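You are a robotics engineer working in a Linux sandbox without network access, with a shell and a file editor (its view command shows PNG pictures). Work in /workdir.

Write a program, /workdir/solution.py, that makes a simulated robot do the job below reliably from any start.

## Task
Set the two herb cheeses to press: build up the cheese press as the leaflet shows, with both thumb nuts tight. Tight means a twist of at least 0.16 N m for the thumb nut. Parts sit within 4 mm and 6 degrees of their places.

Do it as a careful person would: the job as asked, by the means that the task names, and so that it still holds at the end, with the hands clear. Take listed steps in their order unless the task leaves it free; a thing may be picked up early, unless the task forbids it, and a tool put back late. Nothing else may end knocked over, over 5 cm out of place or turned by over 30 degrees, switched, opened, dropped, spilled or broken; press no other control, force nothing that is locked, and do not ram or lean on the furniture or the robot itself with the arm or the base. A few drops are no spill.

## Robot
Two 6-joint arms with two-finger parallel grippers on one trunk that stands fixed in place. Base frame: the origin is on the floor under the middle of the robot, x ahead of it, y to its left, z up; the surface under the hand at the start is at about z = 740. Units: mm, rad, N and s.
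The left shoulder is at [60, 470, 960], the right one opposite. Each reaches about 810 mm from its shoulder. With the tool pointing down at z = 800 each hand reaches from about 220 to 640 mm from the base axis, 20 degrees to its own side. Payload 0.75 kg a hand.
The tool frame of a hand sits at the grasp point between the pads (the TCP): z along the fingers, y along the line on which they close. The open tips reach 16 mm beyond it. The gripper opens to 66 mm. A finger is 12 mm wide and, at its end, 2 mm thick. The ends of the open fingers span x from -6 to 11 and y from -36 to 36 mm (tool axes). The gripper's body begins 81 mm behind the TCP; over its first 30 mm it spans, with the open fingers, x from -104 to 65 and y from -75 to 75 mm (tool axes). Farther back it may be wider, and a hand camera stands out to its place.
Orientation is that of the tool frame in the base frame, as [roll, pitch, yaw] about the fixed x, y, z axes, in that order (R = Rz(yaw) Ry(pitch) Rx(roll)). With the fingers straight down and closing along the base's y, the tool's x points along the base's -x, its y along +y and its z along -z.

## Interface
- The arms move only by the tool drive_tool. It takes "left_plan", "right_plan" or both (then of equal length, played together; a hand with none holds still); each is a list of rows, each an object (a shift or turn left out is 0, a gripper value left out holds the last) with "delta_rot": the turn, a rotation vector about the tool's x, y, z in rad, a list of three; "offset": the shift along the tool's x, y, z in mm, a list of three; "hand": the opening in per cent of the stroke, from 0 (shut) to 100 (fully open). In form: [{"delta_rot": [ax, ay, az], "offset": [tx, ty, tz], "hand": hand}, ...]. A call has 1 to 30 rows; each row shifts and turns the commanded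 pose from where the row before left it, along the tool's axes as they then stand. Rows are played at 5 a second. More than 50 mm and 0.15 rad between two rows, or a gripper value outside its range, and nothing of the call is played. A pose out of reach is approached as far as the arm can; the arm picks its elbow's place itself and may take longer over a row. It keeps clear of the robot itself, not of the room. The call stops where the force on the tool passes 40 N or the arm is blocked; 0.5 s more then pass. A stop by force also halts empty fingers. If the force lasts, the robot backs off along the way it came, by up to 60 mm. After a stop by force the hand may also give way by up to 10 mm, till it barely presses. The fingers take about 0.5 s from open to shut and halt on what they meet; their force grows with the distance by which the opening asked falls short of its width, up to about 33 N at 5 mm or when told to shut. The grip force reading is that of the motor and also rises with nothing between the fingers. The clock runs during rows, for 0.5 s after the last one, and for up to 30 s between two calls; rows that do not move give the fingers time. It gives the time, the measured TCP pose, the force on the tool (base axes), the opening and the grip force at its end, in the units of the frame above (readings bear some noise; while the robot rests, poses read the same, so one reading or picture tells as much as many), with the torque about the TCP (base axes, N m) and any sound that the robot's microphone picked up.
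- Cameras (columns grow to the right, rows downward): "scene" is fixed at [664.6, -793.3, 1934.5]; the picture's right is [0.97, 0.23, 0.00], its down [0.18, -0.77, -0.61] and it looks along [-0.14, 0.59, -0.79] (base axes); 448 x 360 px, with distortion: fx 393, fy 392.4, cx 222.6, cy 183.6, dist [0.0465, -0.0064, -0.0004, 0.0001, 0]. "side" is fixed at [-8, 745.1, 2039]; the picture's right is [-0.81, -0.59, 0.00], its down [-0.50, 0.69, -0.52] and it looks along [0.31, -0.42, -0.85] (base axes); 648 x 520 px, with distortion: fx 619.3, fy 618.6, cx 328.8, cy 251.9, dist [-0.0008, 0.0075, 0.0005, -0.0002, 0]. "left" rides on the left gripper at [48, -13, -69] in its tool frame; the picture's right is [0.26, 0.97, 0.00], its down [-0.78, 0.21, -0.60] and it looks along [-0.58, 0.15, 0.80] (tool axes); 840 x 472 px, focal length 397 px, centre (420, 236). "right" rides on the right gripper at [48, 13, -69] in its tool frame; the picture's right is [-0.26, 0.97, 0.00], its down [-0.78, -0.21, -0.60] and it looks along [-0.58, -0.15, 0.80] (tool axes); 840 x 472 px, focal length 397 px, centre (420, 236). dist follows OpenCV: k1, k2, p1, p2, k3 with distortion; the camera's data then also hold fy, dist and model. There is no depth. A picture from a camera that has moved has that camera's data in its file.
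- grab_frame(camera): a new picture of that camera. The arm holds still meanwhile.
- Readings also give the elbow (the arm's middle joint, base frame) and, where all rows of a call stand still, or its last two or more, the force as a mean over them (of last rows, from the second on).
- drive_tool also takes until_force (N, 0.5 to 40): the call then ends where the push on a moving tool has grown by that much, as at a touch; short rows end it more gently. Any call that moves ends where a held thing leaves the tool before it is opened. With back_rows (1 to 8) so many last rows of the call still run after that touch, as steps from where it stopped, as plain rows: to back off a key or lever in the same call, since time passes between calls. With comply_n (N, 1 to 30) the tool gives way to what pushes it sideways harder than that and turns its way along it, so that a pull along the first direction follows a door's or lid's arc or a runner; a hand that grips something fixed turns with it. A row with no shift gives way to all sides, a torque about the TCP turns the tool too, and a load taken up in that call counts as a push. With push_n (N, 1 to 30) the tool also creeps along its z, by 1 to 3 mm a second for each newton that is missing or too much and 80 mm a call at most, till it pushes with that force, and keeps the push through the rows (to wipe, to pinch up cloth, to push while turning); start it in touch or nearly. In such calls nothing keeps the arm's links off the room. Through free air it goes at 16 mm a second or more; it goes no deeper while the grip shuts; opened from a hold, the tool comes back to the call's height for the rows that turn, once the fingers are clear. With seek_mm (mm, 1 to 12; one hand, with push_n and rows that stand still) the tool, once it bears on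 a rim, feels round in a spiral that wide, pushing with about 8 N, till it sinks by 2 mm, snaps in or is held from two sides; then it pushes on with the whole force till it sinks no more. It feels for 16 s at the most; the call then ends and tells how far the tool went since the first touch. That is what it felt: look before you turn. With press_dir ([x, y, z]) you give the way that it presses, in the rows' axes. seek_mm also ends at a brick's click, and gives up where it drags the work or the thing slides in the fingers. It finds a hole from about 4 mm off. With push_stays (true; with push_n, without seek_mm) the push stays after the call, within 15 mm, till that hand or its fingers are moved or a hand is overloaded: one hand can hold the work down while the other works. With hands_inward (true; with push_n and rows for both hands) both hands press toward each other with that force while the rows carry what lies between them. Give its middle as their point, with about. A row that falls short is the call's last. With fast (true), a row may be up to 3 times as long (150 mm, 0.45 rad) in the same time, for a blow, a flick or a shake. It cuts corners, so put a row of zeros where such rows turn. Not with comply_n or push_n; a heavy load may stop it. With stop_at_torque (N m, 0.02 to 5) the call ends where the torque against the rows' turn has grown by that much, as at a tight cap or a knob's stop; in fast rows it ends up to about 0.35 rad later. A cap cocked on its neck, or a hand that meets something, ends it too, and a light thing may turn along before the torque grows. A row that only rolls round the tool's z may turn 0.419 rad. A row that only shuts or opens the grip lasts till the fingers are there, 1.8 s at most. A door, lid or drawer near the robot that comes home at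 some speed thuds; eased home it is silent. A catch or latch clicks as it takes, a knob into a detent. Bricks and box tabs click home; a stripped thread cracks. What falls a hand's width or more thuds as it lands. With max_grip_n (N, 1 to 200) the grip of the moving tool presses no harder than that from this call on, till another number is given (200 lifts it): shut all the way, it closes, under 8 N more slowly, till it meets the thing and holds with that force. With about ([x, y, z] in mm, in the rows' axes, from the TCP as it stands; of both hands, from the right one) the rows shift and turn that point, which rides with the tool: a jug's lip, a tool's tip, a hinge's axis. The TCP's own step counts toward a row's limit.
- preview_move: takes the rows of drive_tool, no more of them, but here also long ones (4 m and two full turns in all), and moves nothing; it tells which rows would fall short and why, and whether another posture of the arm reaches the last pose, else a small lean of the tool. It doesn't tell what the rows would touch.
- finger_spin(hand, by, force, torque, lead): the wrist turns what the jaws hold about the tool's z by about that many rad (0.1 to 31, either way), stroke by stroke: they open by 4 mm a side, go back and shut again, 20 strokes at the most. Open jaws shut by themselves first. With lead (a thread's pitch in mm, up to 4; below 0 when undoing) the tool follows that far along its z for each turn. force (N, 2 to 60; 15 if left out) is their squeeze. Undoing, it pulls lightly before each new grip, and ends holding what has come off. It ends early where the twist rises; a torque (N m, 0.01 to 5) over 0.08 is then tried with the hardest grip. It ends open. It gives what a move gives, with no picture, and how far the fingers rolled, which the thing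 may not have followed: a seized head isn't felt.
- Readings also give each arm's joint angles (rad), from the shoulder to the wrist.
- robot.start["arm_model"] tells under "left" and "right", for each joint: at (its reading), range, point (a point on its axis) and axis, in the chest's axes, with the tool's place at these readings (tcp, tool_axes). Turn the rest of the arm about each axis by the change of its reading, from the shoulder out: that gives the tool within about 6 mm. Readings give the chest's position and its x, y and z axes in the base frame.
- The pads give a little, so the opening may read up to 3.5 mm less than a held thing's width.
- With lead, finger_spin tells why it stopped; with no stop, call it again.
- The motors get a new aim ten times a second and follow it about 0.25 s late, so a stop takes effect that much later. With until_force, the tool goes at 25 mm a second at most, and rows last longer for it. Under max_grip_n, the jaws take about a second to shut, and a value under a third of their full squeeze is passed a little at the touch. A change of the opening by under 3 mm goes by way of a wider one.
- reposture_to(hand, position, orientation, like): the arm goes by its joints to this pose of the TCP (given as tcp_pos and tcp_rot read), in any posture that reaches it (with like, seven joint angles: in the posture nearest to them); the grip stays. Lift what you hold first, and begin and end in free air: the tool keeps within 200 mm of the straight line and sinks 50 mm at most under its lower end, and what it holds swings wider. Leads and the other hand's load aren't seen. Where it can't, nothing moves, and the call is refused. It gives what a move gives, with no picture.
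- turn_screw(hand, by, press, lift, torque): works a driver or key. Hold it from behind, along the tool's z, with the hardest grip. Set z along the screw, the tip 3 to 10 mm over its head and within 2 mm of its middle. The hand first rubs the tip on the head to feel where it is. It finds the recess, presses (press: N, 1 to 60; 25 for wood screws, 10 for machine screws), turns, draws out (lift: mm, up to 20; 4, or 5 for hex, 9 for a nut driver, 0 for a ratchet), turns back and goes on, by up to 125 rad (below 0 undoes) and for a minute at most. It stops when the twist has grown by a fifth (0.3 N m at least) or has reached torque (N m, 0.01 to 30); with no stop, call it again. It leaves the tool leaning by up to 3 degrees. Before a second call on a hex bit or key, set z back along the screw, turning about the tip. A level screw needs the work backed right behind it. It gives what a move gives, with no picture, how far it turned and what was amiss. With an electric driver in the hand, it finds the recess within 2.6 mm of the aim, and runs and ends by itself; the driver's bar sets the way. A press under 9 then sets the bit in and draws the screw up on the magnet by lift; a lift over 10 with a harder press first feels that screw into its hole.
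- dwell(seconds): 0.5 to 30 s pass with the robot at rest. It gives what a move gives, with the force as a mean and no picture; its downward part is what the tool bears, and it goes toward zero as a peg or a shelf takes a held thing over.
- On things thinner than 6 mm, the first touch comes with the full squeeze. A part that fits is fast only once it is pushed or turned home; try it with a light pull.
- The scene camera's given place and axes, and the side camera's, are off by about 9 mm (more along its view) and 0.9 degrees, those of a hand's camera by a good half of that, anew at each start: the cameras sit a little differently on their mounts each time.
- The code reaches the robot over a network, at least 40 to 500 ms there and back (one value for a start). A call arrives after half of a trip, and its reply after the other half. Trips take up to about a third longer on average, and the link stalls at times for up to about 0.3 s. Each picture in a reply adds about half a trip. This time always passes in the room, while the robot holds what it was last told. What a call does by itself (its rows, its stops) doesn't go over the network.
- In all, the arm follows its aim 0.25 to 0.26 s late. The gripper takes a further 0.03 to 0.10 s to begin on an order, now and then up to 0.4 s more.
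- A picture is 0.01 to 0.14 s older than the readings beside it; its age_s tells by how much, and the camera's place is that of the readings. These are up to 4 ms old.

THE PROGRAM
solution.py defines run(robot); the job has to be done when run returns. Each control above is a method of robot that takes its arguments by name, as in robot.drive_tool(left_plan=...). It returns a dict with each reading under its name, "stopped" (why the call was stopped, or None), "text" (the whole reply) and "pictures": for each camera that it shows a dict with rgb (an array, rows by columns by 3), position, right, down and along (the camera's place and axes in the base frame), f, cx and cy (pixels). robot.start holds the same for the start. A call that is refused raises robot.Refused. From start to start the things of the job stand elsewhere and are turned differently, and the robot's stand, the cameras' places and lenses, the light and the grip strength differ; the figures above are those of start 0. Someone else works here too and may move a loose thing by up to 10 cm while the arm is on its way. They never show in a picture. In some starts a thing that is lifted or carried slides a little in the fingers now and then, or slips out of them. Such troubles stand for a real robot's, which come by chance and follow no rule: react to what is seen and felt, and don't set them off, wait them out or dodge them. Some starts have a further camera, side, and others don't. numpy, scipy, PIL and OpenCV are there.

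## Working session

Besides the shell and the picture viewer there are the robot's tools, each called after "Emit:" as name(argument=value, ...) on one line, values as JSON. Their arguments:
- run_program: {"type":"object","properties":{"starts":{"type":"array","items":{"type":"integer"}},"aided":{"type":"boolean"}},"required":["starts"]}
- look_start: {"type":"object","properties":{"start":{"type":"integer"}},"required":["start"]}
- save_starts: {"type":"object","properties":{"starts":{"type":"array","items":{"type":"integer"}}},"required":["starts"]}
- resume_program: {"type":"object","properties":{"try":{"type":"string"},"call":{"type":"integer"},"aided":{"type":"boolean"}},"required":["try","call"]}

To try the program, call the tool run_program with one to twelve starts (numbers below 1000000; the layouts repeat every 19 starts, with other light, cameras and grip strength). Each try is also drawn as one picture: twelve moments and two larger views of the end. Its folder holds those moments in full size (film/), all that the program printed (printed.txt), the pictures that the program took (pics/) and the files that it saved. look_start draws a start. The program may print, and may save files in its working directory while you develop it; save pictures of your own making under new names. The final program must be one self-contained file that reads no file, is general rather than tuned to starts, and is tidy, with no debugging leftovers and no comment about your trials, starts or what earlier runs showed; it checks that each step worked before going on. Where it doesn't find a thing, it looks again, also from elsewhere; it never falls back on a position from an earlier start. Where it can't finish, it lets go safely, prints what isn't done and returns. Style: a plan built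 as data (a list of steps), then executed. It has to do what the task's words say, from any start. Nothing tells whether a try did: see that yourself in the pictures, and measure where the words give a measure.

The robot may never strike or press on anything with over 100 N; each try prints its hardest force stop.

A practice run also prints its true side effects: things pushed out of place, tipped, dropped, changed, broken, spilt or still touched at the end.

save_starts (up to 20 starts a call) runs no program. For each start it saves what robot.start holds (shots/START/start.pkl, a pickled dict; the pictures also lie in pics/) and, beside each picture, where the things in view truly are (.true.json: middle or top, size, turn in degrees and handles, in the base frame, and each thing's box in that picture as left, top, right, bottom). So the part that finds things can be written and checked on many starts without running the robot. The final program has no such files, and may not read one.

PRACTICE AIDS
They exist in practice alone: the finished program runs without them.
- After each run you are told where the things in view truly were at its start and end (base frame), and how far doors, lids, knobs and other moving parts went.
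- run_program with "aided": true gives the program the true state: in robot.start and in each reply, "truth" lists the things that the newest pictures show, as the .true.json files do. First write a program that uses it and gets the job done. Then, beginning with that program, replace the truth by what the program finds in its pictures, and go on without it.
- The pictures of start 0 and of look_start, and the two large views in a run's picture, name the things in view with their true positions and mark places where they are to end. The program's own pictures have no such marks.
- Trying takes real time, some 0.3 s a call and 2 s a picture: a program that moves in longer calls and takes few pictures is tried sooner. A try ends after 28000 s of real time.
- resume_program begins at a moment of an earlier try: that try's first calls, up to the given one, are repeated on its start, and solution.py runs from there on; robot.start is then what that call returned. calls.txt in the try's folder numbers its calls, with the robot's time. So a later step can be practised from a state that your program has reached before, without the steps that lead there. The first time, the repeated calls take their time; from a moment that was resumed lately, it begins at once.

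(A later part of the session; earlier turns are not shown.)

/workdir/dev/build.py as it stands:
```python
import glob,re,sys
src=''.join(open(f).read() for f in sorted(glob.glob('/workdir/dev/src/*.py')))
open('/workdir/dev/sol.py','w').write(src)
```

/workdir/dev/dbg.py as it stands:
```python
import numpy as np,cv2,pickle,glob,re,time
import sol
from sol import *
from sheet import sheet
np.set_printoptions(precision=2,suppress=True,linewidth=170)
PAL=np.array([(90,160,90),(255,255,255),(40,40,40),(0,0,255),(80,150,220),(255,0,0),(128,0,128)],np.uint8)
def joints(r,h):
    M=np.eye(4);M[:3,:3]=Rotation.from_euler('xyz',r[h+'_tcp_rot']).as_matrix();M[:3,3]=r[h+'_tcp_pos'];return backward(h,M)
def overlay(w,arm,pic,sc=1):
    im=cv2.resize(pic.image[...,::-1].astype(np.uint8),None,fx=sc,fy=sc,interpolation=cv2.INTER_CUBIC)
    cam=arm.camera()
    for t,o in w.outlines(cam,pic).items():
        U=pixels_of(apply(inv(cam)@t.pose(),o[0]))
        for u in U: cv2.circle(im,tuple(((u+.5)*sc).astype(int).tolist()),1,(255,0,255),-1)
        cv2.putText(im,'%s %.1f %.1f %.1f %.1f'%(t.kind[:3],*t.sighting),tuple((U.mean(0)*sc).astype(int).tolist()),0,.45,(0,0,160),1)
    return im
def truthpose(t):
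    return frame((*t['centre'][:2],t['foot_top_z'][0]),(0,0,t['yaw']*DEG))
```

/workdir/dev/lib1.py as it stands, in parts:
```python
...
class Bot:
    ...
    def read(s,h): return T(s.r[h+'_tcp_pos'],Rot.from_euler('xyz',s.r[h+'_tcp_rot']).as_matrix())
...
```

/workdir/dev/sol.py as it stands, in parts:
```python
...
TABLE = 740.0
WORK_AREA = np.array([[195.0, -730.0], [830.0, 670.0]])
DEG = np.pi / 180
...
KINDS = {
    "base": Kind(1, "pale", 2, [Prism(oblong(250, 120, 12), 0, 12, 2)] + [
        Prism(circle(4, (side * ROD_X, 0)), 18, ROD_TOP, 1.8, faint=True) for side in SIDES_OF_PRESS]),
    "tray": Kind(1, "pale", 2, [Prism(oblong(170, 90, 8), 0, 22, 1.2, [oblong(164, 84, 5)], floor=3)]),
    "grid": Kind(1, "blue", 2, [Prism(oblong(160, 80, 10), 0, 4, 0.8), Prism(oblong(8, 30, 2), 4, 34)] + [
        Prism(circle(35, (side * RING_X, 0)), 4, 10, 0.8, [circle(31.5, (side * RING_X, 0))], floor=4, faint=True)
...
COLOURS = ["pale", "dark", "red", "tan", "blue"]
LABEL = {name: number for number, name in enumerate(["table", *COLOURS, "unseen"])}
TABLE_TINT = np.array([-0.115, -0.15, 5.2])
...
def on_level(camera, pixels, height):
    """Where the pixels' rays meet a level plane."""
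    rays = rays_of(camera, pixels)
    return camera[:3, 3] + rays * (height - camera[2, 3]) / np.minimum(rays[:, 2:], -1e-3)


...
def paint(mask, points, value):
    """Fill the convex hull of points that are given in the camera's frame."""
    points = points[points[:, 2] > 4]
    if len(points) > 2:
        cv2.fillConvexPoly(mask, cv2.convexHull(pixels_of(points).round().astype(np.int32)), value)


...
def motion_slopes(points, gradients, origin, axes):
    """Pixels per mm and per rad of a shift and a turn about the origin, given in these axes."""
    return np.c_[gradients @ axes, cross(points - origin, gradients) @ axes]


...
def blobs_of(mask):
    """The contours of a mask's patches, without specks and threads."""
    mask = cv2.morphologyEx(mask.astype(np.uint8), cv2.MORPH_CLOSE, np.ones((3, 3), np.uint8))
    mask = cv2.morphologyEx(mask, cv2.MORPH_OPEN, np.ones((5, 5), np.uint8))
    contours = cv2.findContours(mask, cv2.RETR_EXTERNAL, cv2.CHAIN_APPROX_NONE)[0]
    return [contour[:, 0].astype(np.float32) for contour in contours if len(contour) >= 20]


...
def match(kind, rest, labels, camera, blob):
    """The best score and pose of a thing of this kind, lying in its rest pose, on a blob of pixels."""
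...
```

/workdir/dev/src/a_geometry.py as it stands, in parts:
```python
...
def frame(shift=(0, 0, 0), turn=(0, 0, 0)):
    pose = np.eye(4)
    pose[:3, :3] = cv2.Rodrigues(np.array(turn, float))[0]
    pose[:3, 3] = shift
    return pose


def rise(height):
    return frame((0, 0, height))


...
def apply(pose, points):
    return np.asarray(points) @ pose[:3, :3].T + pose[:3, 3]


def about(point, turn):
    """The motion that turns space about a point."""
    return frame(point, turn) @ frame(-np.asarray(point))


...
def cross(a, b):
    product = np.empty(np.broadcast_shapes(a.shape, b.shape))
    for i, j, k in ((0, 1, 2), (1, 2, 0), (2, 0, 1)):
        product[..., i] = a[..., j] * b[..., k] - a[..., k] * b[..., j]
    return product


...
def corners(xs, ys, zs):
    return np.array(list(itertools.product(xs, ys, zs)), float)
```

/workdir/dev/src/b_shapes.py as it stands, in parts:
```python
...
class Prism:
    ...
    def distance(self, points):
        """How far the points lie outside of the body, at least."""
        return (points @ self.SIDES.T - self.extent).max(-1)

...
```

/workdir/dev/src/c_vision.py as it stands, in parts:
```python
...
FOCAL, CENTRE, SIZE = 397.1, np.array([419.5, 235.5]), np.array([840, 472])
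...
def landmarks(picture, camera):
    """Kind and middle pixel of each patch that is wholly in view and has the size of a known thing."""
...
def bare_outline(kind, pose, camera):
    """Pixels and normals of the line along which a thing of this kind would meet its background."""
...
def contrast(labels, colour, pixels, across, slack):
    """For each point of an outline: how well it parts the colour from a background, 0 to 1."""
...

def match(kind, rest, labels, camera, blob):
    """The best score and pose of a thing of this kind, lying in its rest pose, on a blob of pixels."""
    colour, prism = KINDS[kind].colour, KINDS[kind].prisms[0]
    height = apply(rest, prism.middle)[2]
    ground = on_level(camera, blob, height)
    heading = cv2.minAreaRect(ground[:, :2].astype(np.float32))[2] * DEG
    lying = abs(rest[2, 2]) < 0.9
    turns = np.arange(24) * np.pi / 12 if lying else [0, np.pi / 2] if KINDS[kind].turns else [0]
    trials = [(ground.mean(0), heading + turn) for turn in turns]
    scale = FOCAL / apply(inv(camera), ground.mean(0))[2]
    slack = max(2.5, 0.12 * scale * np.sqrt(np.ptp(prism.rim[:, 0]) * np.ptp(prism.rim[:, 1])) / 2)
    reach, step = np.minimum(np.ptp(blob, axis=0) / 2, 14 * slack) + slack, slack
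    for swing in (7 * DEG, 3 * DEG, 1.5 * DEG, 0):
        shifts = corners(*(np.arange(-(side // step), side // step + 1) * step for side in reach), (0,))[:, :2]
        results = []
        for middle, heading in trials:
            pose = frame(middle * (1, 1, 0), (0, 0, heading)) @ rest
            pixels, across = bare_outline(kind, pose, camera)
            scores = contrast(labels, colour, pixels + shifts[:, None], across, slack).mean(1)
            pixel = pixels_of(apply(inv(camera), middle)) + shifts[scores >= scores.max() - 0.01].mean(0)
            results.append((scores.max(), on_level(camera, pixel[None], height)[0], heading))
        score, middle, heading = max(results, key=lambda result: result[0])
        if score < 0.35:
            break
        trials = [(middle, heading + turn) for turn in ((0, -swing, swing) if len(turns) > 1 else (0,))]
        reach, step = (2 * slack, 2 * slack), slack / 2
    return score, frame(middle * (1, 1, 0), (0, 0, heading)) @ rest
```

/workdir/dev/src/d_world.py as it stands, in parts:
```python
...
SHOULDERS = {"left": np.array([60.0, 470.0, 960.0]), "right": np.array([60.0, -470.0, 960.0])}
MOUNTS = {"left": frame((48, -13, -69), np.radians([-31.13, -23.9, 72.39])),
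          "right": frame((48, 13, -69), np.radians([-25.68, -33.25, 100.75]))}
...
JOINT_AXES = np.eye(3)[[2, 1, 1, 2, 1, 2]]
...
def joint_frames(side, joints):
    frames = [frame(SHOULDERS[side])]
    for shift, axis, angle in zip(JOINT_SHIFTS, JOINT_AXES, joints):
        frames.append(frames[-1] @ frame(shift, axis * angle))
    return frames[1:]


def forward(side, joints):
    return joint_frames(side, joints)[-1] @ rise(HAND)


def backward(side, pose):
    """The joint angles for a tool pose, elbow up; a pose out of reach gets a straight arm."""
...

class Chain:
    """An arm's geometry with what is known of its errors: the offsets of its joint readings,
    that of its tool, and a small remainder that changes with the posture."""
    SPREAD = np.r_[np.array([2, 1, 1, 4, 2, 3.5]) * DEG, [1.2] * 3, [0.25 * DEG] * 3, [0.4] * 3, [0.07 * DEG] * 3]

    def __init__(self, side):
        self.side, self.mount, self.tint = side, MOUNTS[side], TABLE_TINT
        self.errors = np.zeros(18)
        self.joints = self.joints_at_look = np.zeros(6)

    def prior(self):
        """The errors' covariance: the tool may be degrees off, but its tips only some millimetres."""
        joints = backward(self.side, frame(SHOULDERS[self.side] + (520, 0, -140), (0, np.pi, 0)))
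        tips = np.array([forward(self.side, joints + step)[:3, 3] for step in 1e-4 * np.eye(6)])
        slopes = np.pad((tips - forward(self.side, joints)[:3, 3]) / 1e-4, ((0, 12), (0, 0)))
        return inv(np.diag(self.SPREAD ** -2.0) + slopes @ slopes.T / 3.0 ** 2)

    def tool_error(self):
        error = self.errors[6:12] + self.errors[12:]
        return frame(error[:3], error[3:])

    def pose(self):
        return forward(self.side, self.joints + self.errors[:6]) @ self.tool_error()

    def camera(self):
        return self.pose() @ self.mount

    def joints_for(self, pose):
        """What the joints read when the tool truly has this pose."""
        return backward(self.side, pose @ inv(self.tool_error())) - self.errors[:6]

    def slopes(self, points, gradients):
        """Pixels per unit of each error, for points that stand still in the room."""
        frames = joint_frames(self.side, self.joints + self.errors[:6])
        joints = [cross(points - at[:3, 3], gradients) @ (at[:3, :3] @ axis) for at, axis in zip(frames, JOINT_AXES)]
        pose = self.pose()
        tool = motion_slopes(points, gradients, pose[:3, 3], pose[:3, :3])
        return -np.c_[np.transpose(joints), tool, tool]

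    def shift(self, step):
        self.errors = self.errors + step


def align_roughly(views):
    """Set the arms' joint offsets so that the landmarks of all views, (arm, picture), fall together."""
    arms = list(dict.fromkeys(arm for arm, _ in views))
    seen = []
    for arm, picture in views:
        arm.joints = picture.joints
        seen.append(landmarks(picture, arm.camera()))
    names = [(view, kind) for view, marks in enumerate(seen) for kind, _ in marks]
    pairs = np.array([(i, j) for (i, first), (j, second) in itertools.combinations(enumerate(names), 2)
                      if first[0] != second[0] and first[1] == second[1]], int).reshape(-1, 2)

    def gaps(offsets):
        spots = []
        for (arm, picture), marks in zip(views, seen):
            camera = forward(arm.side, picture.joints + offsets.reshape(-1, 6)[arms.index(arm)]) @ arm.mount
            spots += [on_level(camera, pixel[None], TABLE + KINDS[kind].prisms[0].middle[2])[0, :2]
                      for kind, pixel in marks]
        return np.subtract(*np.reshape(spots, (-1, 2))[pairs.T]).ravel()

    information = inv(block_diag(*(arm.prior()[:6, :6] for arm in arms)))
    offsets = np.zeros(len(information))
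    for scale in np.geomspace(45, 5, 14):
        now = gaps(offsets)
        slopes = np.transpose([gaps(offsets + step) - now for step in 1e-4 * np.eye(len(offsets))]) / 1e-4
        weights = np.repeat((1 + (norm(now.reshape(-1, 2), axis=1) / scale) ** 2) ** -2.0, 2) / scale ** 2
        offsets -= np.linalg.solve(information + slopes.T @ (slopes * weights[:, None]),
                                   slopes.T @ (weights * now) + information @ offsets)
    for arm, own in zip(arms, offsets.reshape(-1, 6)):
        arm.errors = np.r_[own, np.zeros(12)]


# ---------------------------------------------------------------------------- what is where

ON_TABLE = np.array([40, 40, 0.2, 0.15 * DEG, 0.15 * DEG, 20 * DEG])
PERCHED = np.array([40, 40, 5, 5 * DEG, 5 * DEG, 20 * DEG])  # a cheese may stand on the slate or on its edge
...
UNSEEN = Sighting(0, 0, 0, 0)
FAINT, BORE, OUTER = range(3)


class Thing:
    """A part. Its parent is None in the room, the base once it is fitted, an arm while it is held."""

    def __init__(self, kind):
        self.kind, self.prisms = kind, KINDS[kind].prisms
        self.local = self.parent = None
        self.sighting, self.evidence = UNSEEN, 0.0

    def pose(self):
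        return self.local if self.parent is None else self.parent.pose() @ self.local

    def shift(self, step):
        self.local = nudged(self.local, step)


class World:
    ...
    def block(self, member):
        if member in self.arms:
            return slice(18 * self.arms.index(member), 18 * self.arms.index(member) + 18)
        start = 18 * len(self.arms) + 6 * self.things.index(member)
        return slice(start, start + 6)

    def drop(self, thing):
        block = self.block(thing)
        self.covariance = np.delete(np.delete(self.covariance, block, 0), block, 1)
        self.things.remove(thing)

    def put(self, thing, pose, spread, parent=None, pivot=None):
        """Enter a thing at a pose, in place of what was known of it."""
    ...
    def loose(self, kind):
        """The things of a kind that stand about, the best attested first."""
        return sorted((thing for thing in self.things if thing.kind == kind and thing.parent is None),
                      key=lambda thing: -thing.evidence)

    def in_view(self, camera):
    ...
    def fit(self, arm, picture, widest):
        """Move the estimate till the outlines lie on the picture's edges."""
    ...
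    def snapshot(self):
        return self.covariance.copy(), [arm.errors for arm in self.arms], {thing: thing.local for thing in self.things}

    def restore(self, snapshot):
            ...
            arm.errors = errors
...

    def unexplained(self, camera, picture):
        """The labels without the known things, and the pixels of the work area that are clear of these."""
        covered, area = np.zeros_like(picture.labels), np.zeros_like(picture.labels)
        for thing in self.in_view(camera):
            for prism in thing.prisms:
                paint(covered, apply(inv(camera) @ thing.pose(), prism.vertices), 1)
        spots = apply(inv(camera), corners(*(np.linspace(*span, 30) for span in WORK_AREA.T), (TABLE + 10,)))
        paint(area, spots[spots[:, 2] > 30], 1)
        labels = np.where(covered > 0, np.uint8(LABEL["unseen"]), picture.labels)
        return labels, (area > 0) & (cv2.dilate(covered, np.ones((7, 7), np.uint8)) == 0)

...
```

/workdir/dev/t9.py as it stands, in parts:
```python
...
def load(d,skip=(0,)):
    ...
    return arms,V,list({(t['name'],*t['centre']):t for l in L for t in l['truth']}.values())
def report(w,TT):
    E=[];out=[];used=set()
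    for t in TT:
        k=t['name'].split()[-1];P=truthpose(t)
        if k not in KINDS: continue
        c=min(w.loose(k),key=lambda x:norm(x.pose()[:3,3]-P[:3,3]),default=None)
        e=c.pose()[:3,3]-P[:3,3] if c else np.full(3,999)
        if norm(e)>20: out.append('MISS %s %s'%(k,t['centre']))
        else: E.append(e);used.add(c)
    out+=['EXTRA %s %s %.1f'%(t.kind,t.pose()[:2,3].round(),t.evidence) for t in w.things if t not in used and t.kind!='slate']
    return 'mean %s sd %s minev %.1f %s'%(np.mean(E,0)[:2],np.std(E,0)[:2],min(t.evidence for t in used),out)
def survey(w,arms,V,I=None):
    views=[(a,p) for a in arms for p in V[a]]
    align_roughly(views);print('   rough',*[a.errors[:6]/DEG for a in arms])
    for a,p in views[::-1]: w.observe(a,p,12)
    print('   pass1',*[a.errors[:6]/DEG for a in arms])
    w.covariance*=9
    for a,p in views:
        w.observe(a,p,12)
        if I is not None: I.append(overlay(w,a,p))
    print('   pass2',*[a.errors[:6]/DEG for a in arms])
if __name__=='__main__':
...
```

```bash
cd /workdir/dev; python - <<'E'
p='src/d_world.py';s=open(p).read()
a=s.index('class Chain:');b=s.index('def align_roughly')
s=s[:a]+'''class Chain:
    """An arm's geometry with what is known of its errors: the offsets of its joint readings, of its
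    shoulder and of its tool, and a small remainder at the tool that changes with the posture."""
    SPREAD = np.r_[np.array([2, 1, 1, 4, 2, 3.5]) * DEG,
                   np.repeat([1.5, 0.12 * DEG, 1.2, 0.25 * DEG, 0.4, 0.07 * DEG], 3)]
    SIZE, REMAINDER = len(SPREAD), slice(18, None)

    def __init__(self, side):
        self.side, self.mount, self.tint = side, MOUNTS[side], TABLE_TINT
        self.errors = np.zeros(self.SIZE)
        self.joints = self.joints_at_look = np.zeros(6)

    def prior(self):
        """The errors' covariance: the tool may be degrees off, but its tips only some millimetres."""
        joints = backward(self.side, frame(SHOULDERS[self.side] + (520, 0, -140), (0, np.pi, 0)))
        tips = np.array([forward(self.side, joints + step)[:3, 3] for step in 1e-4 * np.eye(6)])
        slopes = np.pad((tips - forward(self.side, joints)[:3, 3]) / 1e-4, ((0, self.SIZE - 6), (0, 0)))
        return inv(np.diag(self.SPREAD ** -2.0) + slopes @ slopes.T / 3.0 ** 2)

    def misfits(self):
        """The displacements of the shoulder and of the tool."""
        tool = self.errors[12:18] + self.errors[self.REMAINDER]
        return frame(self.errors[6:9]) @ about(SHOULDERS[self.side], self.errors[9:12]), frame(tool[:3], tool[3:])

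    def pose(self):
        shoulder, tool = self.misfits()
        return shoulder @ forward(self.side, self.joints + self.errors[:6]) @ tool

    def camera(self):
        return self.pose() @ self.mount

    def joints_for(self, pose):
        """What the joints read when the tool truly has this pose."""
        shoulder, tool = self.misfits()
        return backward(self.side, inv(shoulder) @ pose @ inv(tool)) - self.errors[:6]

    def slopes(self, points, gradients):
        """Pixels per unit of each error, for points that stand still in the room."""
        frames = joint_frames(self.side, self.joints + self.errors[:6])
        joints = [cross(points - at[:3, 3], gradients) @ (at[:3, :3] @ axis) for at, axis in zip(frames, JOINT_AXES)]
        pose = self.pose()
        tool = motion_slopes(points, gradients, pose[:3, 3], pose[:3, :3])
        return -np.c_[np.transpose(joints), motion_slopes(points, gradients, SHOULDERS[self.side], np.eye(3)),
                      tool, tool]

    def shift(self, step):
        self.errors = self.errors + step


'''+s[b:]
s=s.replace("arm.errors = np.r_[own, np.zeros(12)]","arm.errors = np.pad(own, (0, Chain.SIZE - 6))")
s=s.replace('''            return slice(18 * self.arms.index(member), 18 * self.arms.index(member) + 18)
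        start = 18 * len(self.arms) + 6 * self.things.index(member)''','''            start = Chain.SIZE * self.arms.index(member)
            return slice(start, start + Chain.SIZE)
        start = Chain.SIZE * len(self.arms) + 6 * self.things.index(member)''')
a=s.index('    def unexplained(')
s=s[:a]+'''    def unexplained(self, camera, picture, known):
        """The labels without the known things, and the pixels of the work area that are clear of these."""
        covered, area = np.zeros_like(picture.labels), np.zeros_like(picture.labels)
        for thing in known:
            for prism in thing.prisms:
                paint(covered, apply(inv(camera) @ thing.pose(), prism.vertices), 1)
        spots = apply(inv(camera), corners(*(np.linspace(*span, 30) for span in WORK_AREA.T), (TABLE + 10,)))
        paint(area, spots[spots[:, 2] > 30], 1)
        labels = np.where(covered > 0, np.uint8(LABEL["unseen"]), picture.labels)
        return labels, (area > 0) & (cv2.dilate(covered, np.ones((7, 7), np.uint8)) == 0)

    def discover(self, camera, picture, known):
        """Score, pose and kind of each thing in the picture beyond the known ones."""
        labels, free = self.unexplained(camera, picture, known)
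        finds = []
        for colour in COLOURS:
            for blob in blobs_of((labels == LABEL[colour]) & free):
                ground = on_level(camera, blob, TABLE + 10)
                if norm(ground.mean(0) - camera[:3, 3]) > NEAR:
                    continue
                area = cv2.contourArea(ground[:, :2].astype(np.float32))
                matches = [(*match(kind, rise(TABLE), labels, camera, blob), kind) for kind in KINDS
                           if KINDS[kind].colour == colour
                           and 0.35 < area / np.prod(np.ptp(KINDS[kind].prisms[0].rim[:, :2], axis=0)) < 9]
                if matches:
                    finds.append(max(matches, key=lambda found: found[0]))
        return [found for found in finds if found[0] > 0.72]

    def age(self, arm):
        """Let the remainder of the arm's error fade with the way that it has gone since it last looked."""
        kept = min(0.9, np.exp(-norm(arm.joints - arm.joints_at_look) / 0.4))
        remainder = np.arange(len(self.covariance))[self.block(arm)][Chain.REMAINDER]
        self.covariance[remainder] *= kept
        self.covariance[:, remainder] *= kept
        self.covariance[remainder, remainder] += (1 - kept ** 2) * Chain.SPREAD[Chain.REMAINDER] ** 2
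        arm.errors, arm.joints_at_look = arm.errors.copy(), arm.joints
        arm.errors[Chain.REMAINDER] *= kept

    def observe(self, arm, picture, widest=12):
        """Take in a picture: refine what is known, drop what is gone, add what is new."""
        arm.joints = picture.joints
        self.age(arm)
        before = self.snapshot()
        self.fit(arm, picture, widest)
        camera = arm.camera()
        doubtful = [thing for thing in self.things if thing.parent is None and thing.sighting.share > 0.5
                    and norm(thing.pose()[:3, 3] - camera[:3, 3]) < NEAR
                    and min(thing.sighting.sharp, thing.sighting.distinct) < 0.6]
        gone = [thing for thing in doubtful
                if min(thing.sighting.coloured, max(thing.sighting.sharp, thing.sighting.distinct)) < 0.35]
        new = []
        for score, pose, kind in self.discover(camera, picture, set(self.in_view(camera)) - set(doubtful)):
            rivals = [thing for thing in doubtful if overlap(thing.kind, thing.pose(), kind, pose)]
            if all(thing.sighting.share * thing.sighting.distinct < score - 0.12 for thing in rivals):
                gone += [thing for thing in rivals if thing not in gone]
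                new.append((kind, pose))
        if gone or new:
            self.restore(before)
            for thing in gone:
                self.drop(thing)
            for kind, pose in new:
                self.put(Thing(kind), pose, PERCHED if kind == "cheese" else ON_TABLE)
            self.fit(arm, picture, widest)
        for thing in self.things:
            thing.evidence += thing.sighting.share * (thing.sighting.sharp + thing.sighting.distinct - 1)
'''
s=s.replace('''class Thing:''','''def overlap(kind, pose, other_kind, other_pose):
    """Whether two things of one colour would take up much the same room."""
    first, second = KINDS[kind].prisms[0], KINDS[other_kind].prisms[0]
    between = inv(pose) @ other_pose
    return KINDS[kind].colour == KINDS[other_kind].colour and min(
        first.distance(apply(between, second.middle)), second.distance(apply(inv(between), first.middle))) < 8


class Thing:''')
s=s.replace("FAINT, BORE, OUTER = range(3)","FAINT, BORE, OUTER = range(3)\nNEAR = 680.0  # things farther from the camera are neither entered nor struck off")
open(p,'w').write(s)
p='t9.py';s=open(p).read()
a=s.index('def report');b=s.index('def survey')
s=s[:a]+'''def report(w,TT):
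    A=[];B=[];out=[];used=set()
    for t in TT:
        k=t['name'].split()[-1];P=truthpose(t)
        if k not in KINDS: continue
        c=min(w.loose(k),key=lambda x:norm(x.pose()[:3,3]-P[:3,3]),default=None)
        e=c.pose()[:3,3]-P[:3,3] if c else np.full(3,999)
        if norm(e)>25: out.append('MISS %s %s'%(k,t['centre']))
        else: A.append(c.pose()[:2,3]);B.append(t['centre'][:2]);used.add(c)
    A=np.array(A);B=np.array(B)
    J=np.vstack([np.c_[np.ones(len(B)),0*B[:,0],-B[:,1]],np.c_[0*B[:,0],np.ones(len(B)),B[:,0]]]);y=(A-B).T.ravel()
    x=np.linalg.lstsq(J,y,rcond=None)[0];r=y-J@x
    out+=['EXTRA %s %s %.1f'%(t.kind,t.pose()[:2,3].round(),t.evidence) for t in w.things if t not in used and t.kind!='slate']
    return 'shift %s %.2f deg sd %.2f max %.1f minev %.1f %s'%(x[:2],x[2]/DEG,r.std(),abs(r).max(),min(t.evidence for t in used),out)
'''+s[b:]
s=s.replace("print('   pass2',*[a.errors[:6]/DEG for a in arms])","print('   pass2',*[np.r_[a.errors[:6]/DEG,a.errors[6:9]] for a in arms])")
open(p,'w').write(s)
E
python build.py; export OMP_NUM_THREADS=1; (python t9.py 0 3 4 7 10 > /tmp/o1 &  python t9.py 12 14 15 16 17 >/tmp/o2; wait); cat /tmp/o1 /tmp/o2 | grep -v 'pass1\|rough'
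```

```text
   pass2 [ 0.2  -0.18 -0.4   0.15  0.61 -3.08  1.02  0.38 -0.48] [ 1.06  0.23 -0.19 -2.41 -1.42 -3.39 -0.77 -0.63  2.23]
0 12.7s shift [ 2.96 -0.5 ] 0.32 deg sd 1.91 max 10.1 minev 0.4 []
   pass2 [-0.37  0.18  0.13  0.74 -0.78 -0.85 -1.12  2.72 -0.64] [-2.16  0.43  0.47  5.27  1.65  0.32  1.91 -2.38 -2.24]
3 10.2s shift [-1.45  6.21] -0.30 deg sd 2.83 max 9.1 minev 0.2 ['MISS tray [383.0, 125.0, 751.0]', 'MISS bar [280.0, -536.0, 748.0]', 'MISS nut [282.0, -265.0, 749.0]']
   pass2 [-1.53  0.17 -0.03  4.38 -1.98 -1.93 -0.92 -3.4   0.01] [ 0.55  0.31 -0.23 -2.62  0.55 -4.67  0.9   3.71  0.92]
4 15.4s shift [3.23 1.05] -0.32 deg sd 0.89 max 4.5 minev 0.3 []
   pass2 [-1.35 -0.27 -0.09  2.97  0.35 -1.2  -0.9   5.55 -0.79] [-2.6   0.56 -0.3   7.04  2.88  1.72  0.98 -5.29 -1.19]
7 12.8s shift [-5.31  3.78] -0.37 deg sd 1.19 max 3.0 minev 0.2 ['MISS base [516.0, -60.0, 830.0]']
   pass2 [ 0.16 -0.35  0.57  0.74  1.43 -0.97  1.29  0.15 -0.39] [-0.43 -0.15 -0.37  2.26 -0.14 -2.66 -1.04 -0.35  0.03]
10 14.7s shift [-2.94 -0.64] 0.46 deg sd 0.46 max 1.5 minev 0.3 ['MISS base [363.0, -53.0, 830.0]', 'EXTRA tray [400. -57.] -0.2']
   pass2 [-0.22  0.21 -0.04 -0.64 -3.11 -1.82 -1.92 -1.22 -0.37] [ 1.17  0.7  -0.51 -5.    0.61  3.33  1.54  1.41 -0.03]
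12 14.9s shift [ 5.3  -1.18] -0.46 deg sd 1.16 max 6.1 minev 0.6 []
   pass2 [-0.85 -0.14  0.13  3.93  0.49 -2.52  0.9   0.47 -1.6 ] [-0.2   0.81 -1.09  1.75 -0.43 -0.2  -0.81 -0.59  0.4 ]
14 12.6s shift [2.57 2.19] 0.43 deg sd 1.24 max 5.7 minev 0.4 []
   pass2 [-0.26 -0.01  0.41  0.55 -1.65 -0.25 -0.79  1.46  1.06] [-0.08  0.25 -0.44  0.31 -0.39 -2.39  0.74 -1.31 -1.3 ]
15 9.8s shift [ 2.99 -0.05] 0.03 deg sd 0.69 max 1.9 minev -0.0 ['EXTRA spring [ 665. -198.] 5.4']
   pass2 [-0.22 -0.24  0.69  1.31 -0.04  0.02  0.61  0.58  0.27] [ 0.4   0.69  0.03 -0.45 -0.77  1.28 -0.66 -0.49  1.12]
16 11.7s shift [-1.38  0.27] 0.27 deg sd 1.03 max 4.7 minev 0.4 []
   pass2 [ 0.32  0.05  0.37 -0.61  1.19  1.1   0.67  2.58  0.55] [ 0.37  0.67 -0.09 -0.41  0.7   1.47 -0.67 -2.66 -0.05]
17 12.1s shift [-5.26  0.47] 0.11 deg sd 1.64 max 6.0 minev 0.5 []
```

```bash
cd /workdir/dev; python - <<'E'
p='src/c_vision.py';s=open(p).read()
s=s.replace('''def match(kind, rest''','''def slack_for(kind, camera, point):
    """How many pixels an outline may be off in a rough match."""
    size = np.sqrt(np.prod(np.ptp(KINDS[kind].prisms[0].rim[:, :2], axis=0)))
    return max(2.5, 0.06 * size * FOCAL / apply(inv(camera), point)[2])


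def score_of(kind, pose, labels, camera):
    return contrast(labels, KINDS[kind].colour, *bare_outline(kind, pose, camera),
                    slack_for(kind, camera, pose[:3, 3])).mean()


def match(kind, rest''')
s=s.replace('''    scale = FOCAL / apply(inv(camera), ground.mean(0))[2]
    slack = max(2.5, 0.12 * scale * np.sqrt(np.ptp(prism.rim[:, 0]) * np.ptp(prism.rim[:, 1])) / 2)
''','''    slack = slack_for(kind, camera, ground.mean(0))
''')
open(p,'w').write(s)
p='src/d_world.py';s=open(p).read()
s=s.replace("np.repeat([1.5, 0.12 * DEG, 1.2, 0.25 * DEG, 0.4, 0.07 * DEG], 3)]","[4, 4, 2], np.repeat([0.12 * DEG, 1.2, 0.25 * DEG, 0.4, 0.07 * DEG], 3)]")
s=s.replace('''    def discover(self, camera, picture, known):
        """Score, pose and kind of each thing in the picture beyond the known ones."""
        labels, free = self.unexplained(camera, picture, known)
''','''    def discover(self, camera, labels, free):
        """Score, pose and kind of each thing in the free part of a picture."""
''')
s=s.replace('''        for score, pose, kind in self.discover(camera, picture, set(self.in_view(camera)) - set(doubtful)):
            rivals = [thing for thing in doubtful if overlap(thing.kind, thing.pose(), kind, pose)]
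            if all(thing.sighting.share * thing.sighting.distinct < score - 0.12 for thing in rivals):
''','''        labels, free = self.unexplained(camera, picture, set(self.in_view(camera)) - set(doubtful))
        for score, pose, kind in self.discover(camera, labels, free):
            rivals = [thing for thing in self.things if overlap(thing.kind, thing.pose(), kind, pose)]
            if all(thing in doubtful and score_of(thing.kind, thing.pose(), labels, camera) < score - 0.1
                   for thing in rivals):
''')
a=s.index('def align_roughly');b=s.index('# ---------------------------------------------------------------------------- what is where')
s=s[:a]+'''def align_roughly(views):
    """Set the offsets of the arms' joints and shoulders so that the landmarks of all views fall together."""
    arms, seen = list(dict.fromkeys(arm for arm, _ in views)), []
    for arm, picture in views:
        arm.joints = picture.joints
        seen.append(landmarks(picture, arm.camera()))
    names = [(view, kind) for view, marks in enumerate(seen) for kind, _ in marks]
    pairs = np.array([(i, j) for (i, first), (j, second) in itertools.combinations(enumerate(names), 2)
                      if first[0] != second[0] and first[1] == second[1]], int).reshape(-1, 2)

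    def gaps(offsets):
        spots = []
        for arm, own in zip(arms, offsets.reshape(-1, 8)):
            arm.errors = np.pad(own, (0, Chain.SIZE - 8))
        for (arm, picture), marks in zip(views, seen):
            arm.joints = picture.joints
            camera = arm.camera()
            spots += [on_level(camera, pixel[None], TABLE + KINDS[kind].prisms[0].middle[2])[0, :2]
                      for kind, pixel in marks]
        return np.subtract(*np.reshape(spots, (-1, 2))[pairs.T]).ravel()

    information = inv(block_diag(*(arm.prior()[:8, :8] for arm in arms)))
    offsets = np.zeros(len(information))
    for scale in np.geomspace(45, 5, 14):
        now = gaps(offsets)
        slopes = np.transpose([gaps(offsets + step) - now for step in 1e-4 * np.eye(len(offsets))]) / 1e-4
        weights = np.repeat((1 + (norm(now.reshape(-1, 2), axis=1) / scale) ** 2) ** -2.0, 2) / scale ** 2
        offsets -= np.linalg.solve(information + slopes.T @ (slopes * weights[:, None]),
                                   slopes.T @ (weights * now) + information @ offsets)
    gaps(offsets)


'''+s[b:]
open(p,'w').write(s)
E
python build.py; export OMP_NUM_THREADS=1; (python t9.py 0 4 7 10 3 > /tmp/o1 &  python t9.py 12 14 15 16 17 >/tmp/o2; wait); cat /tmp/o1 /tmp/o2 | grep -v 'pass1\|rough'; python t9.py 3
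```

```text
   pass2 [ 0.1  -0.31 -0.31  0.15  0.57 -3.08  2.81  0.3   0.25] [ 0.99  0.19 -0.02 -2.42 -1.61 -3.34 -1.44 -1.06  4.04]
0 10.8s shift [ 3.78 -1.31] 0.22 deg sd 0.90 max 1.9 minev 0.6 []
   pass2 [-1.47  0.16  0.07  4.39 -2.09 -1.95 -2.25 -2.64  1.13] [ 0.62  0.51 -0.34 -2.56  0.61 -4.73  1.69  3.11  0.9 ]
4 12.5s shift [2.94 1.31] -0.23 deg sd 0.37 max 0.9 minev 0.4 []
   pass2 [-1.17 -0.13 -0.11  2.94  0.33 -1.2  -1.81  4.67  0.83] [-2.45  0.68 -0.5   7.06  3.03  1.69  2.77 -4.26 -1.32]
7 11.6s shift [-5.1   3.84] -0.17 deg sd 0.90 max 2.1 minev 0.2 []
   pass2 [-0.07 -0.55  0.66  0.75  1.43 -0.94  3.98  0.68 -0.99] [-0.61 -0.22 -0.4   2.24 -0.15 -2.66 -2.98 -1.15 -0.37]
10 11.5s shift [-2.33 -0.18] 0.19 deg sd 0.54 max 1.8 minev 1.0 []
   pass2 [-0.42  0.46 -0.02  0.75 -0.77 -0.83 -6.11  4.9  -0.72] [-1.8  -0.39  0.82  5.3   1.71  0.07  7.42 -5.81 -8.12]
3 15.0s shift [-2.63  3.13] 0.32 deg sd 4.21 max 13.5 minev 0.3 ['MISS tray [383.0, 125.0, 751.0]', 'MISS nut [282.0, -265.0, 749.0]', 'EXTRA spring [554.  99.] 0.3']
   pass2 [ 0.09 -0.17  0.18 -0.66 -3.08 -1.84 -5.26 -1.59 -1.06] [ 1.49  0.64 -0.54 -5.    0.72  3.32  3.5   1.58  1.26]
12 11.2s shift [ 2.78 -2.64] -0.05 deg sd 0.58 max 2.2 minev 0.4 ['MISS base [499.0, -37.0, 830.0]']
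   pass2 [-1.23 -0.05 -0.08  3.94  0.63 -2.57  3.89  2.12 -1.37] [-0.44  0.63 -0.91  1.76 -0.58 -0.22 -2.97 -2.83  2.87]
14 14.4s shift [2.64 0.77] 0.11 deg sd 1.54 max 3.0 minev 0.0 []
   pass2 [-0.06 -0.04  0.47  0.52 -1.67 -0.17 -2.13  1.85  0.56] [ 0.05  0.39 -0.59  0.33 -0.32 -2.42  1.79 -1.54 -1.55]
15 11.1s shift [ 2.81 -0.71] 0.24 deg sd 0.90 max 2.5 minev 0.3 ['EXTRA spring [ 666. -197.] 4.8']
   pass2 [-0.41 -0.21  0.75  1.31 -0.12 -0.01  1.82 -0.09  0.42] [ 0.2   0.48  0.16 -0.44 -0.76  1.24 -1.69 -0.47  1.21]
16 12.7s shift [-1.57 -0.19] 0.07 deg sd 0.95 max 4.6 minev 0.5 []
   pass2 [ 0.29  0.1   0.25 -0.63  1.3   1.11  1.9   0.96  0.43] [ 0.19  0.74  0.1  -0.43  0.47  1.41 -1.19 -1.71  0.95]
17 13.2s shift [-4.32 -0.68] 0.03 deg sd 1.12 max 3.7 minev 0.4 []
   rough [-0.08 -0.06  0.27  0.47 -0.76 -1.28] [-1.24  0.06 -0.13  3.66  0.31  0.74]
   pass1 [-0.61 -0.04  0.42  0.81 -0.84 -0.99] [-1.76 -0.3   1.15  5.39  1.12  0.43]
   pass2 [-0.42  0.46 -0.02  0.75 -0.77 -0.83 -6.11  4.9  -0.72] [-1.8  -0.39  0.82  5.3   1.71  0.07  7.42 -5.81 -8.12]
3 11.2s shift [-2.63  3.13] 0.32 deg sd 4.21 max 13.5 minev 0.3 ['MISS tray [383.0, 125.0, 751.0]', 'MISS nut [282.0, -265.0, 749.0]', 'EXTRA spring [554.  99.] 0.3']
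```

View /workdir/view/a.png

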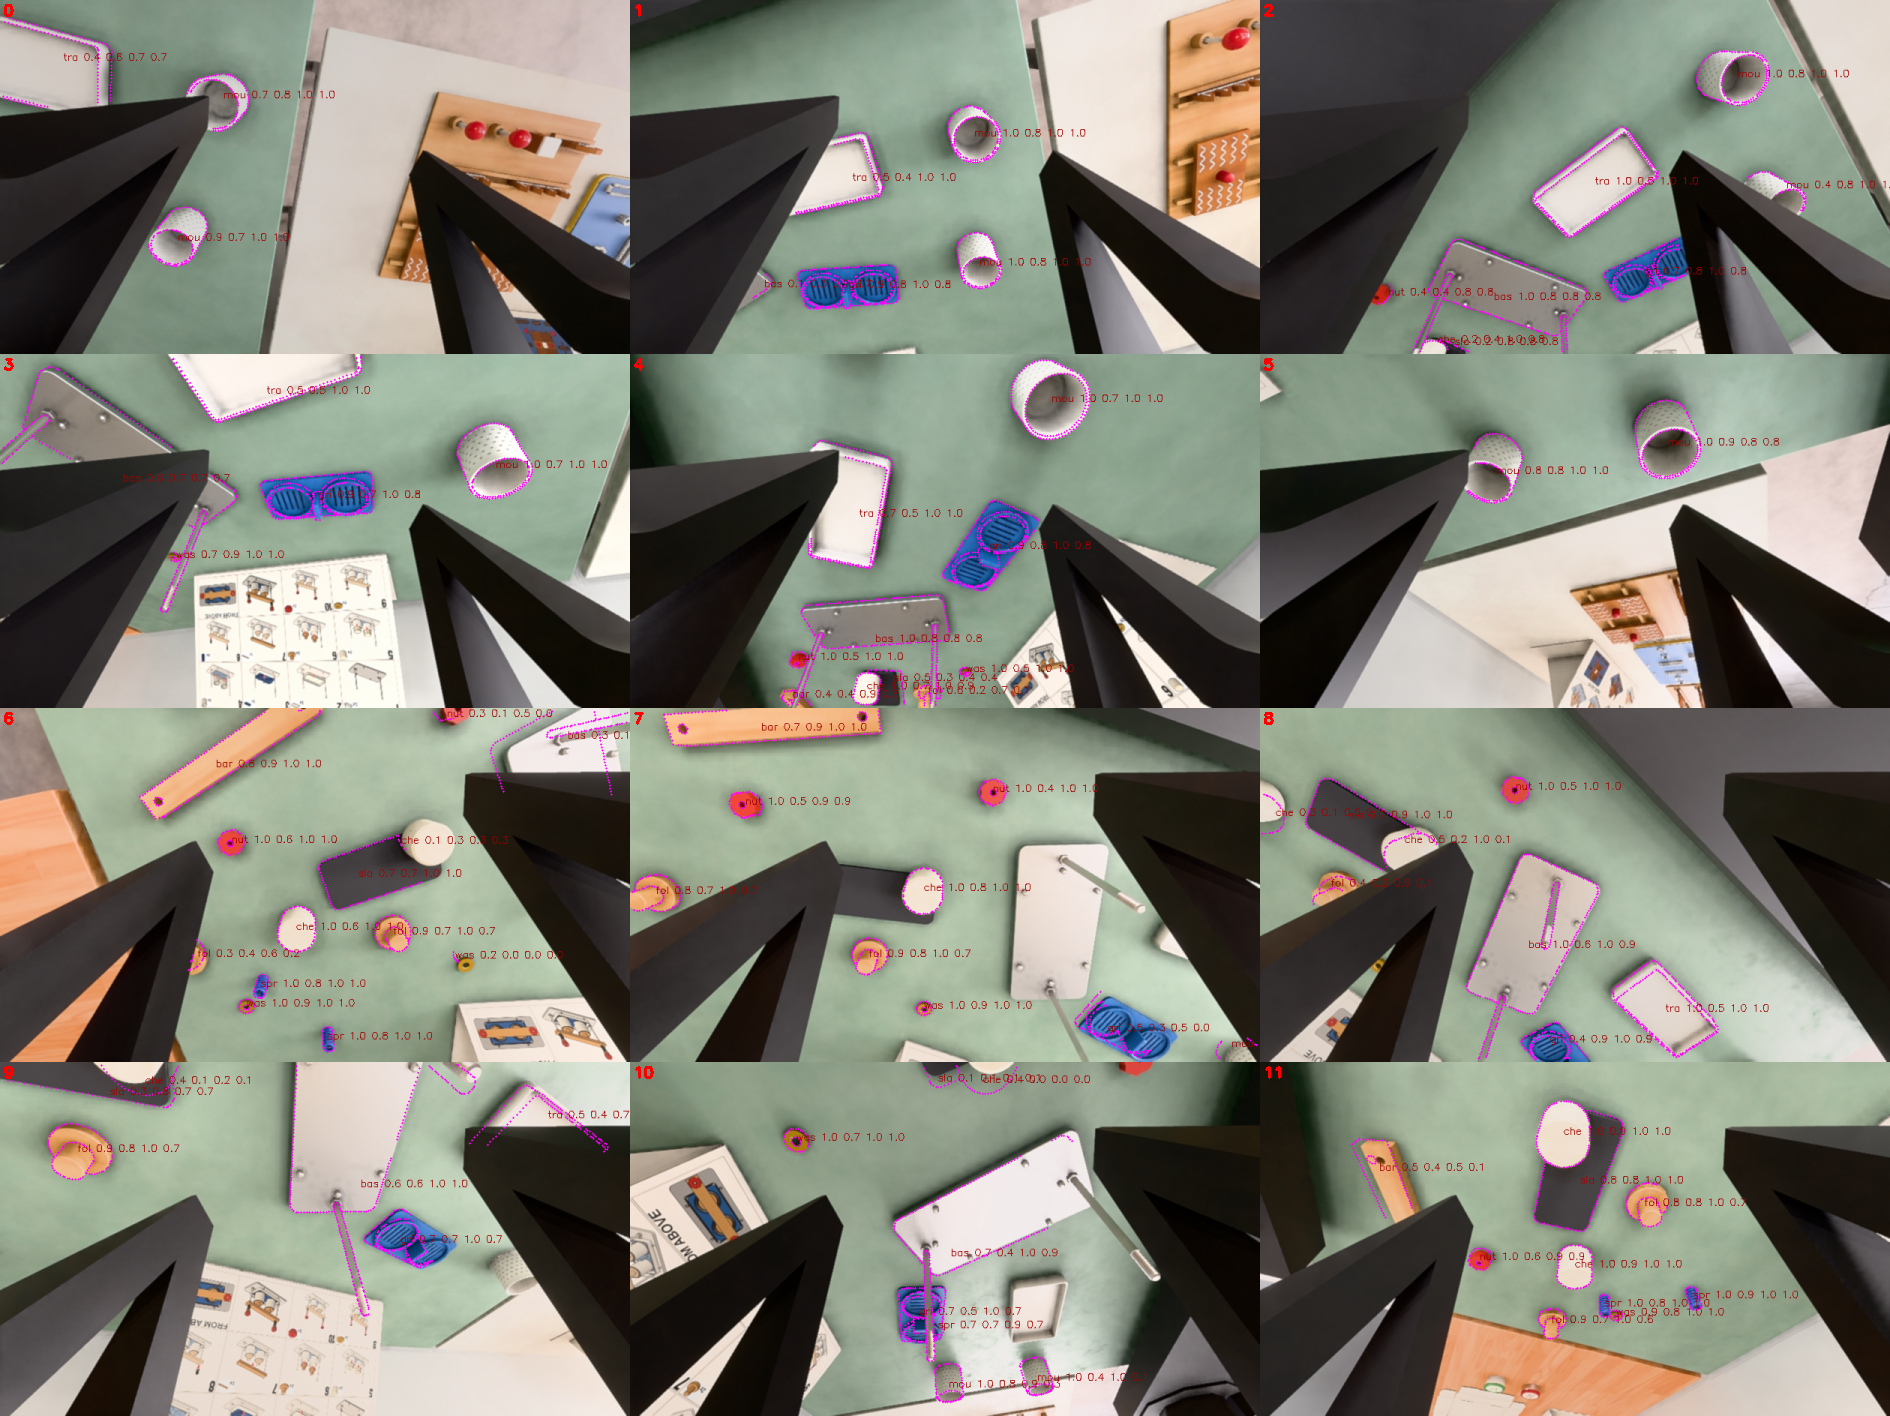

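```bash
cd /workdir/dev; cat > /tmp/a.py <<'E'
import sys
sys.path.insert(0,'/workdir/dev')
from t9 import *
from scipy.optimize import least_squares
arms,V,TT=load('../runs/013_start3')
a=arms[1];marks=[]
for i,p in enumerate(V[a]):
    a.joints=p.joints;print(i,p.joints)
    marks+=[(i,p,k,px) for k,px in landmarks(p,a.camera())]
L=np.linalg.cholesky(a.prior()[:9,:9])
def res(x,v=False):
    out=[];a.errors=np.pad(L@x,(0,15))
    for i,p,k,px in marks:
        c=[t['centre'][:2] for t in TT if t['name'].split()[-1]==k]
        if not c: continue
        a.joints=p.joints
        g=on_level(a.camera(),px[None],TABLE+KINDS[k].prisms[0].middle[2])[0,:2]
        d=np.array(c)-g;d=d[norm(d,axis=1).argmin()];out.append(d/3)
        if v: print(i,k,g,d)
    return np.r_[np.ravel(out),x]
x=np.zeros(9)
for f in(10,3,1): x=least_squares(res,x,loss='cauchy',f_scale=f).x
res(x,1);print(a.errors[:6]/DEG,a.errors[6:9])
print([ (t['name'],t['centre']) for t in TT])
E
python /tmp/a.py; cat ../runs/013_start3/printed.txt | head -20
```

```text
0 [ 0.08 -0.05  1.59  0.01  1.87 -0.  ]
1 [ 0.55 -0.05  1.59  0.    1.87  0.  ]
2 [ 1.01  0.07  1.44 -0.01  1.89  0.  ]
3 [ 0.7  -0.    1.77 -0.    1.13 -0.  ]
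4 [ 0.35  0.32  1.28  0.    1.55 -1.3 ]
5 [ 0.69  0.26  1.39 -0.17  1.51  1.57]
0 cheese [ 520.56 -500.49] [-4.56 -0.51]
0 nut [ 381.3  -562.36] [1.7  1.36]
0 washer [ 644.98 -615.04] [2.02 2.04]
0 follower [ 562.26 -363.61] [-4.26 -3.39]
0 spring [ 722.82 -494.57] [2.18 0.57]
0 spring [ 604.05 -576.79] [-1.05  0.79]
1 cheese [ 430.95 -311.42] [-5.95 -4.58]
1 nut [ 378.29 -571.82] [ 4.71 10.82]
1 nut [ 277.87 -255.75] [ 4.13 -9.25]
1 washer [ 632.84 -261.87] [3.16 0.87]
1 follower [ 559.14 -367.52] [-1.14  0.52]
2 tray [382.91 124.85] [0.09 0.15]
2 base [ 441.03 -112.22] [-4.03 -2.78]
2 nut [ 275.71 -265.22] [6.29 0.22]
3 follower [ 799.89 -106.16] [-241.89 -260.84]
3 follower [ 549.61 -368.37] [8.39 1.37]
4 washer [ 623.97 -280.46] [12.03 19.46]
5 mould [ 520.54 -490.65] [ 62.46 801.65]
5 mould [ 435.6  -303.74] [147.4  614.74]
5 nut [ 382.2  -560.82] [ 0.8  -0.18]
5 washer [ 651.12 -612.44] [-4.12 -0.56]
5 washer [ 120.11 -509.87] [ 526.89 -103.13]
5 spring [ 608.32 -574.69] [-5.32 -1.31]
5 spring [ 730.9  -488.93] [-5.9  -5.07]
[-1.69  4.91 -6.16  4.43  6.15  1.52] [  7.41  -3.77 -12.08]
[('cheese press base', [437.0, -115.0, 830.0]), ('whey tray', [383.0, 125.0, 751.0]), ('draining grid', [588.0, 87.0, 757.0]), ('pressing bar', [280.0, -536.0, 748.0]), ('cheese mould', [383.0, 353.0, 770.0]), ('herb cheese', [425.0, -316.0, 771.0]), ('wooden follower', [558.0, -367.0, 760.0]), ('press spring', [725.0, -494.0, 758.0]), ('brass washer', [647.0, -613.0, 743.0]), ('cheese mould', [583.0, 311.0, 770.0]), ('herb cheese', [516.0, -501.0, 763.0]), ('wooden follower', [542.0, -674.0, 760.0]), ('press spring', [603.0, -576.0, 758.0]), ('brass washer', [636.0, -261.0, 743.0]), ('thumb nut', [383.0, -561.0, 749.0]), ('thumb nut', [282.0, -265.0, 749.0])]
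UNREACH 647.262412212806
```

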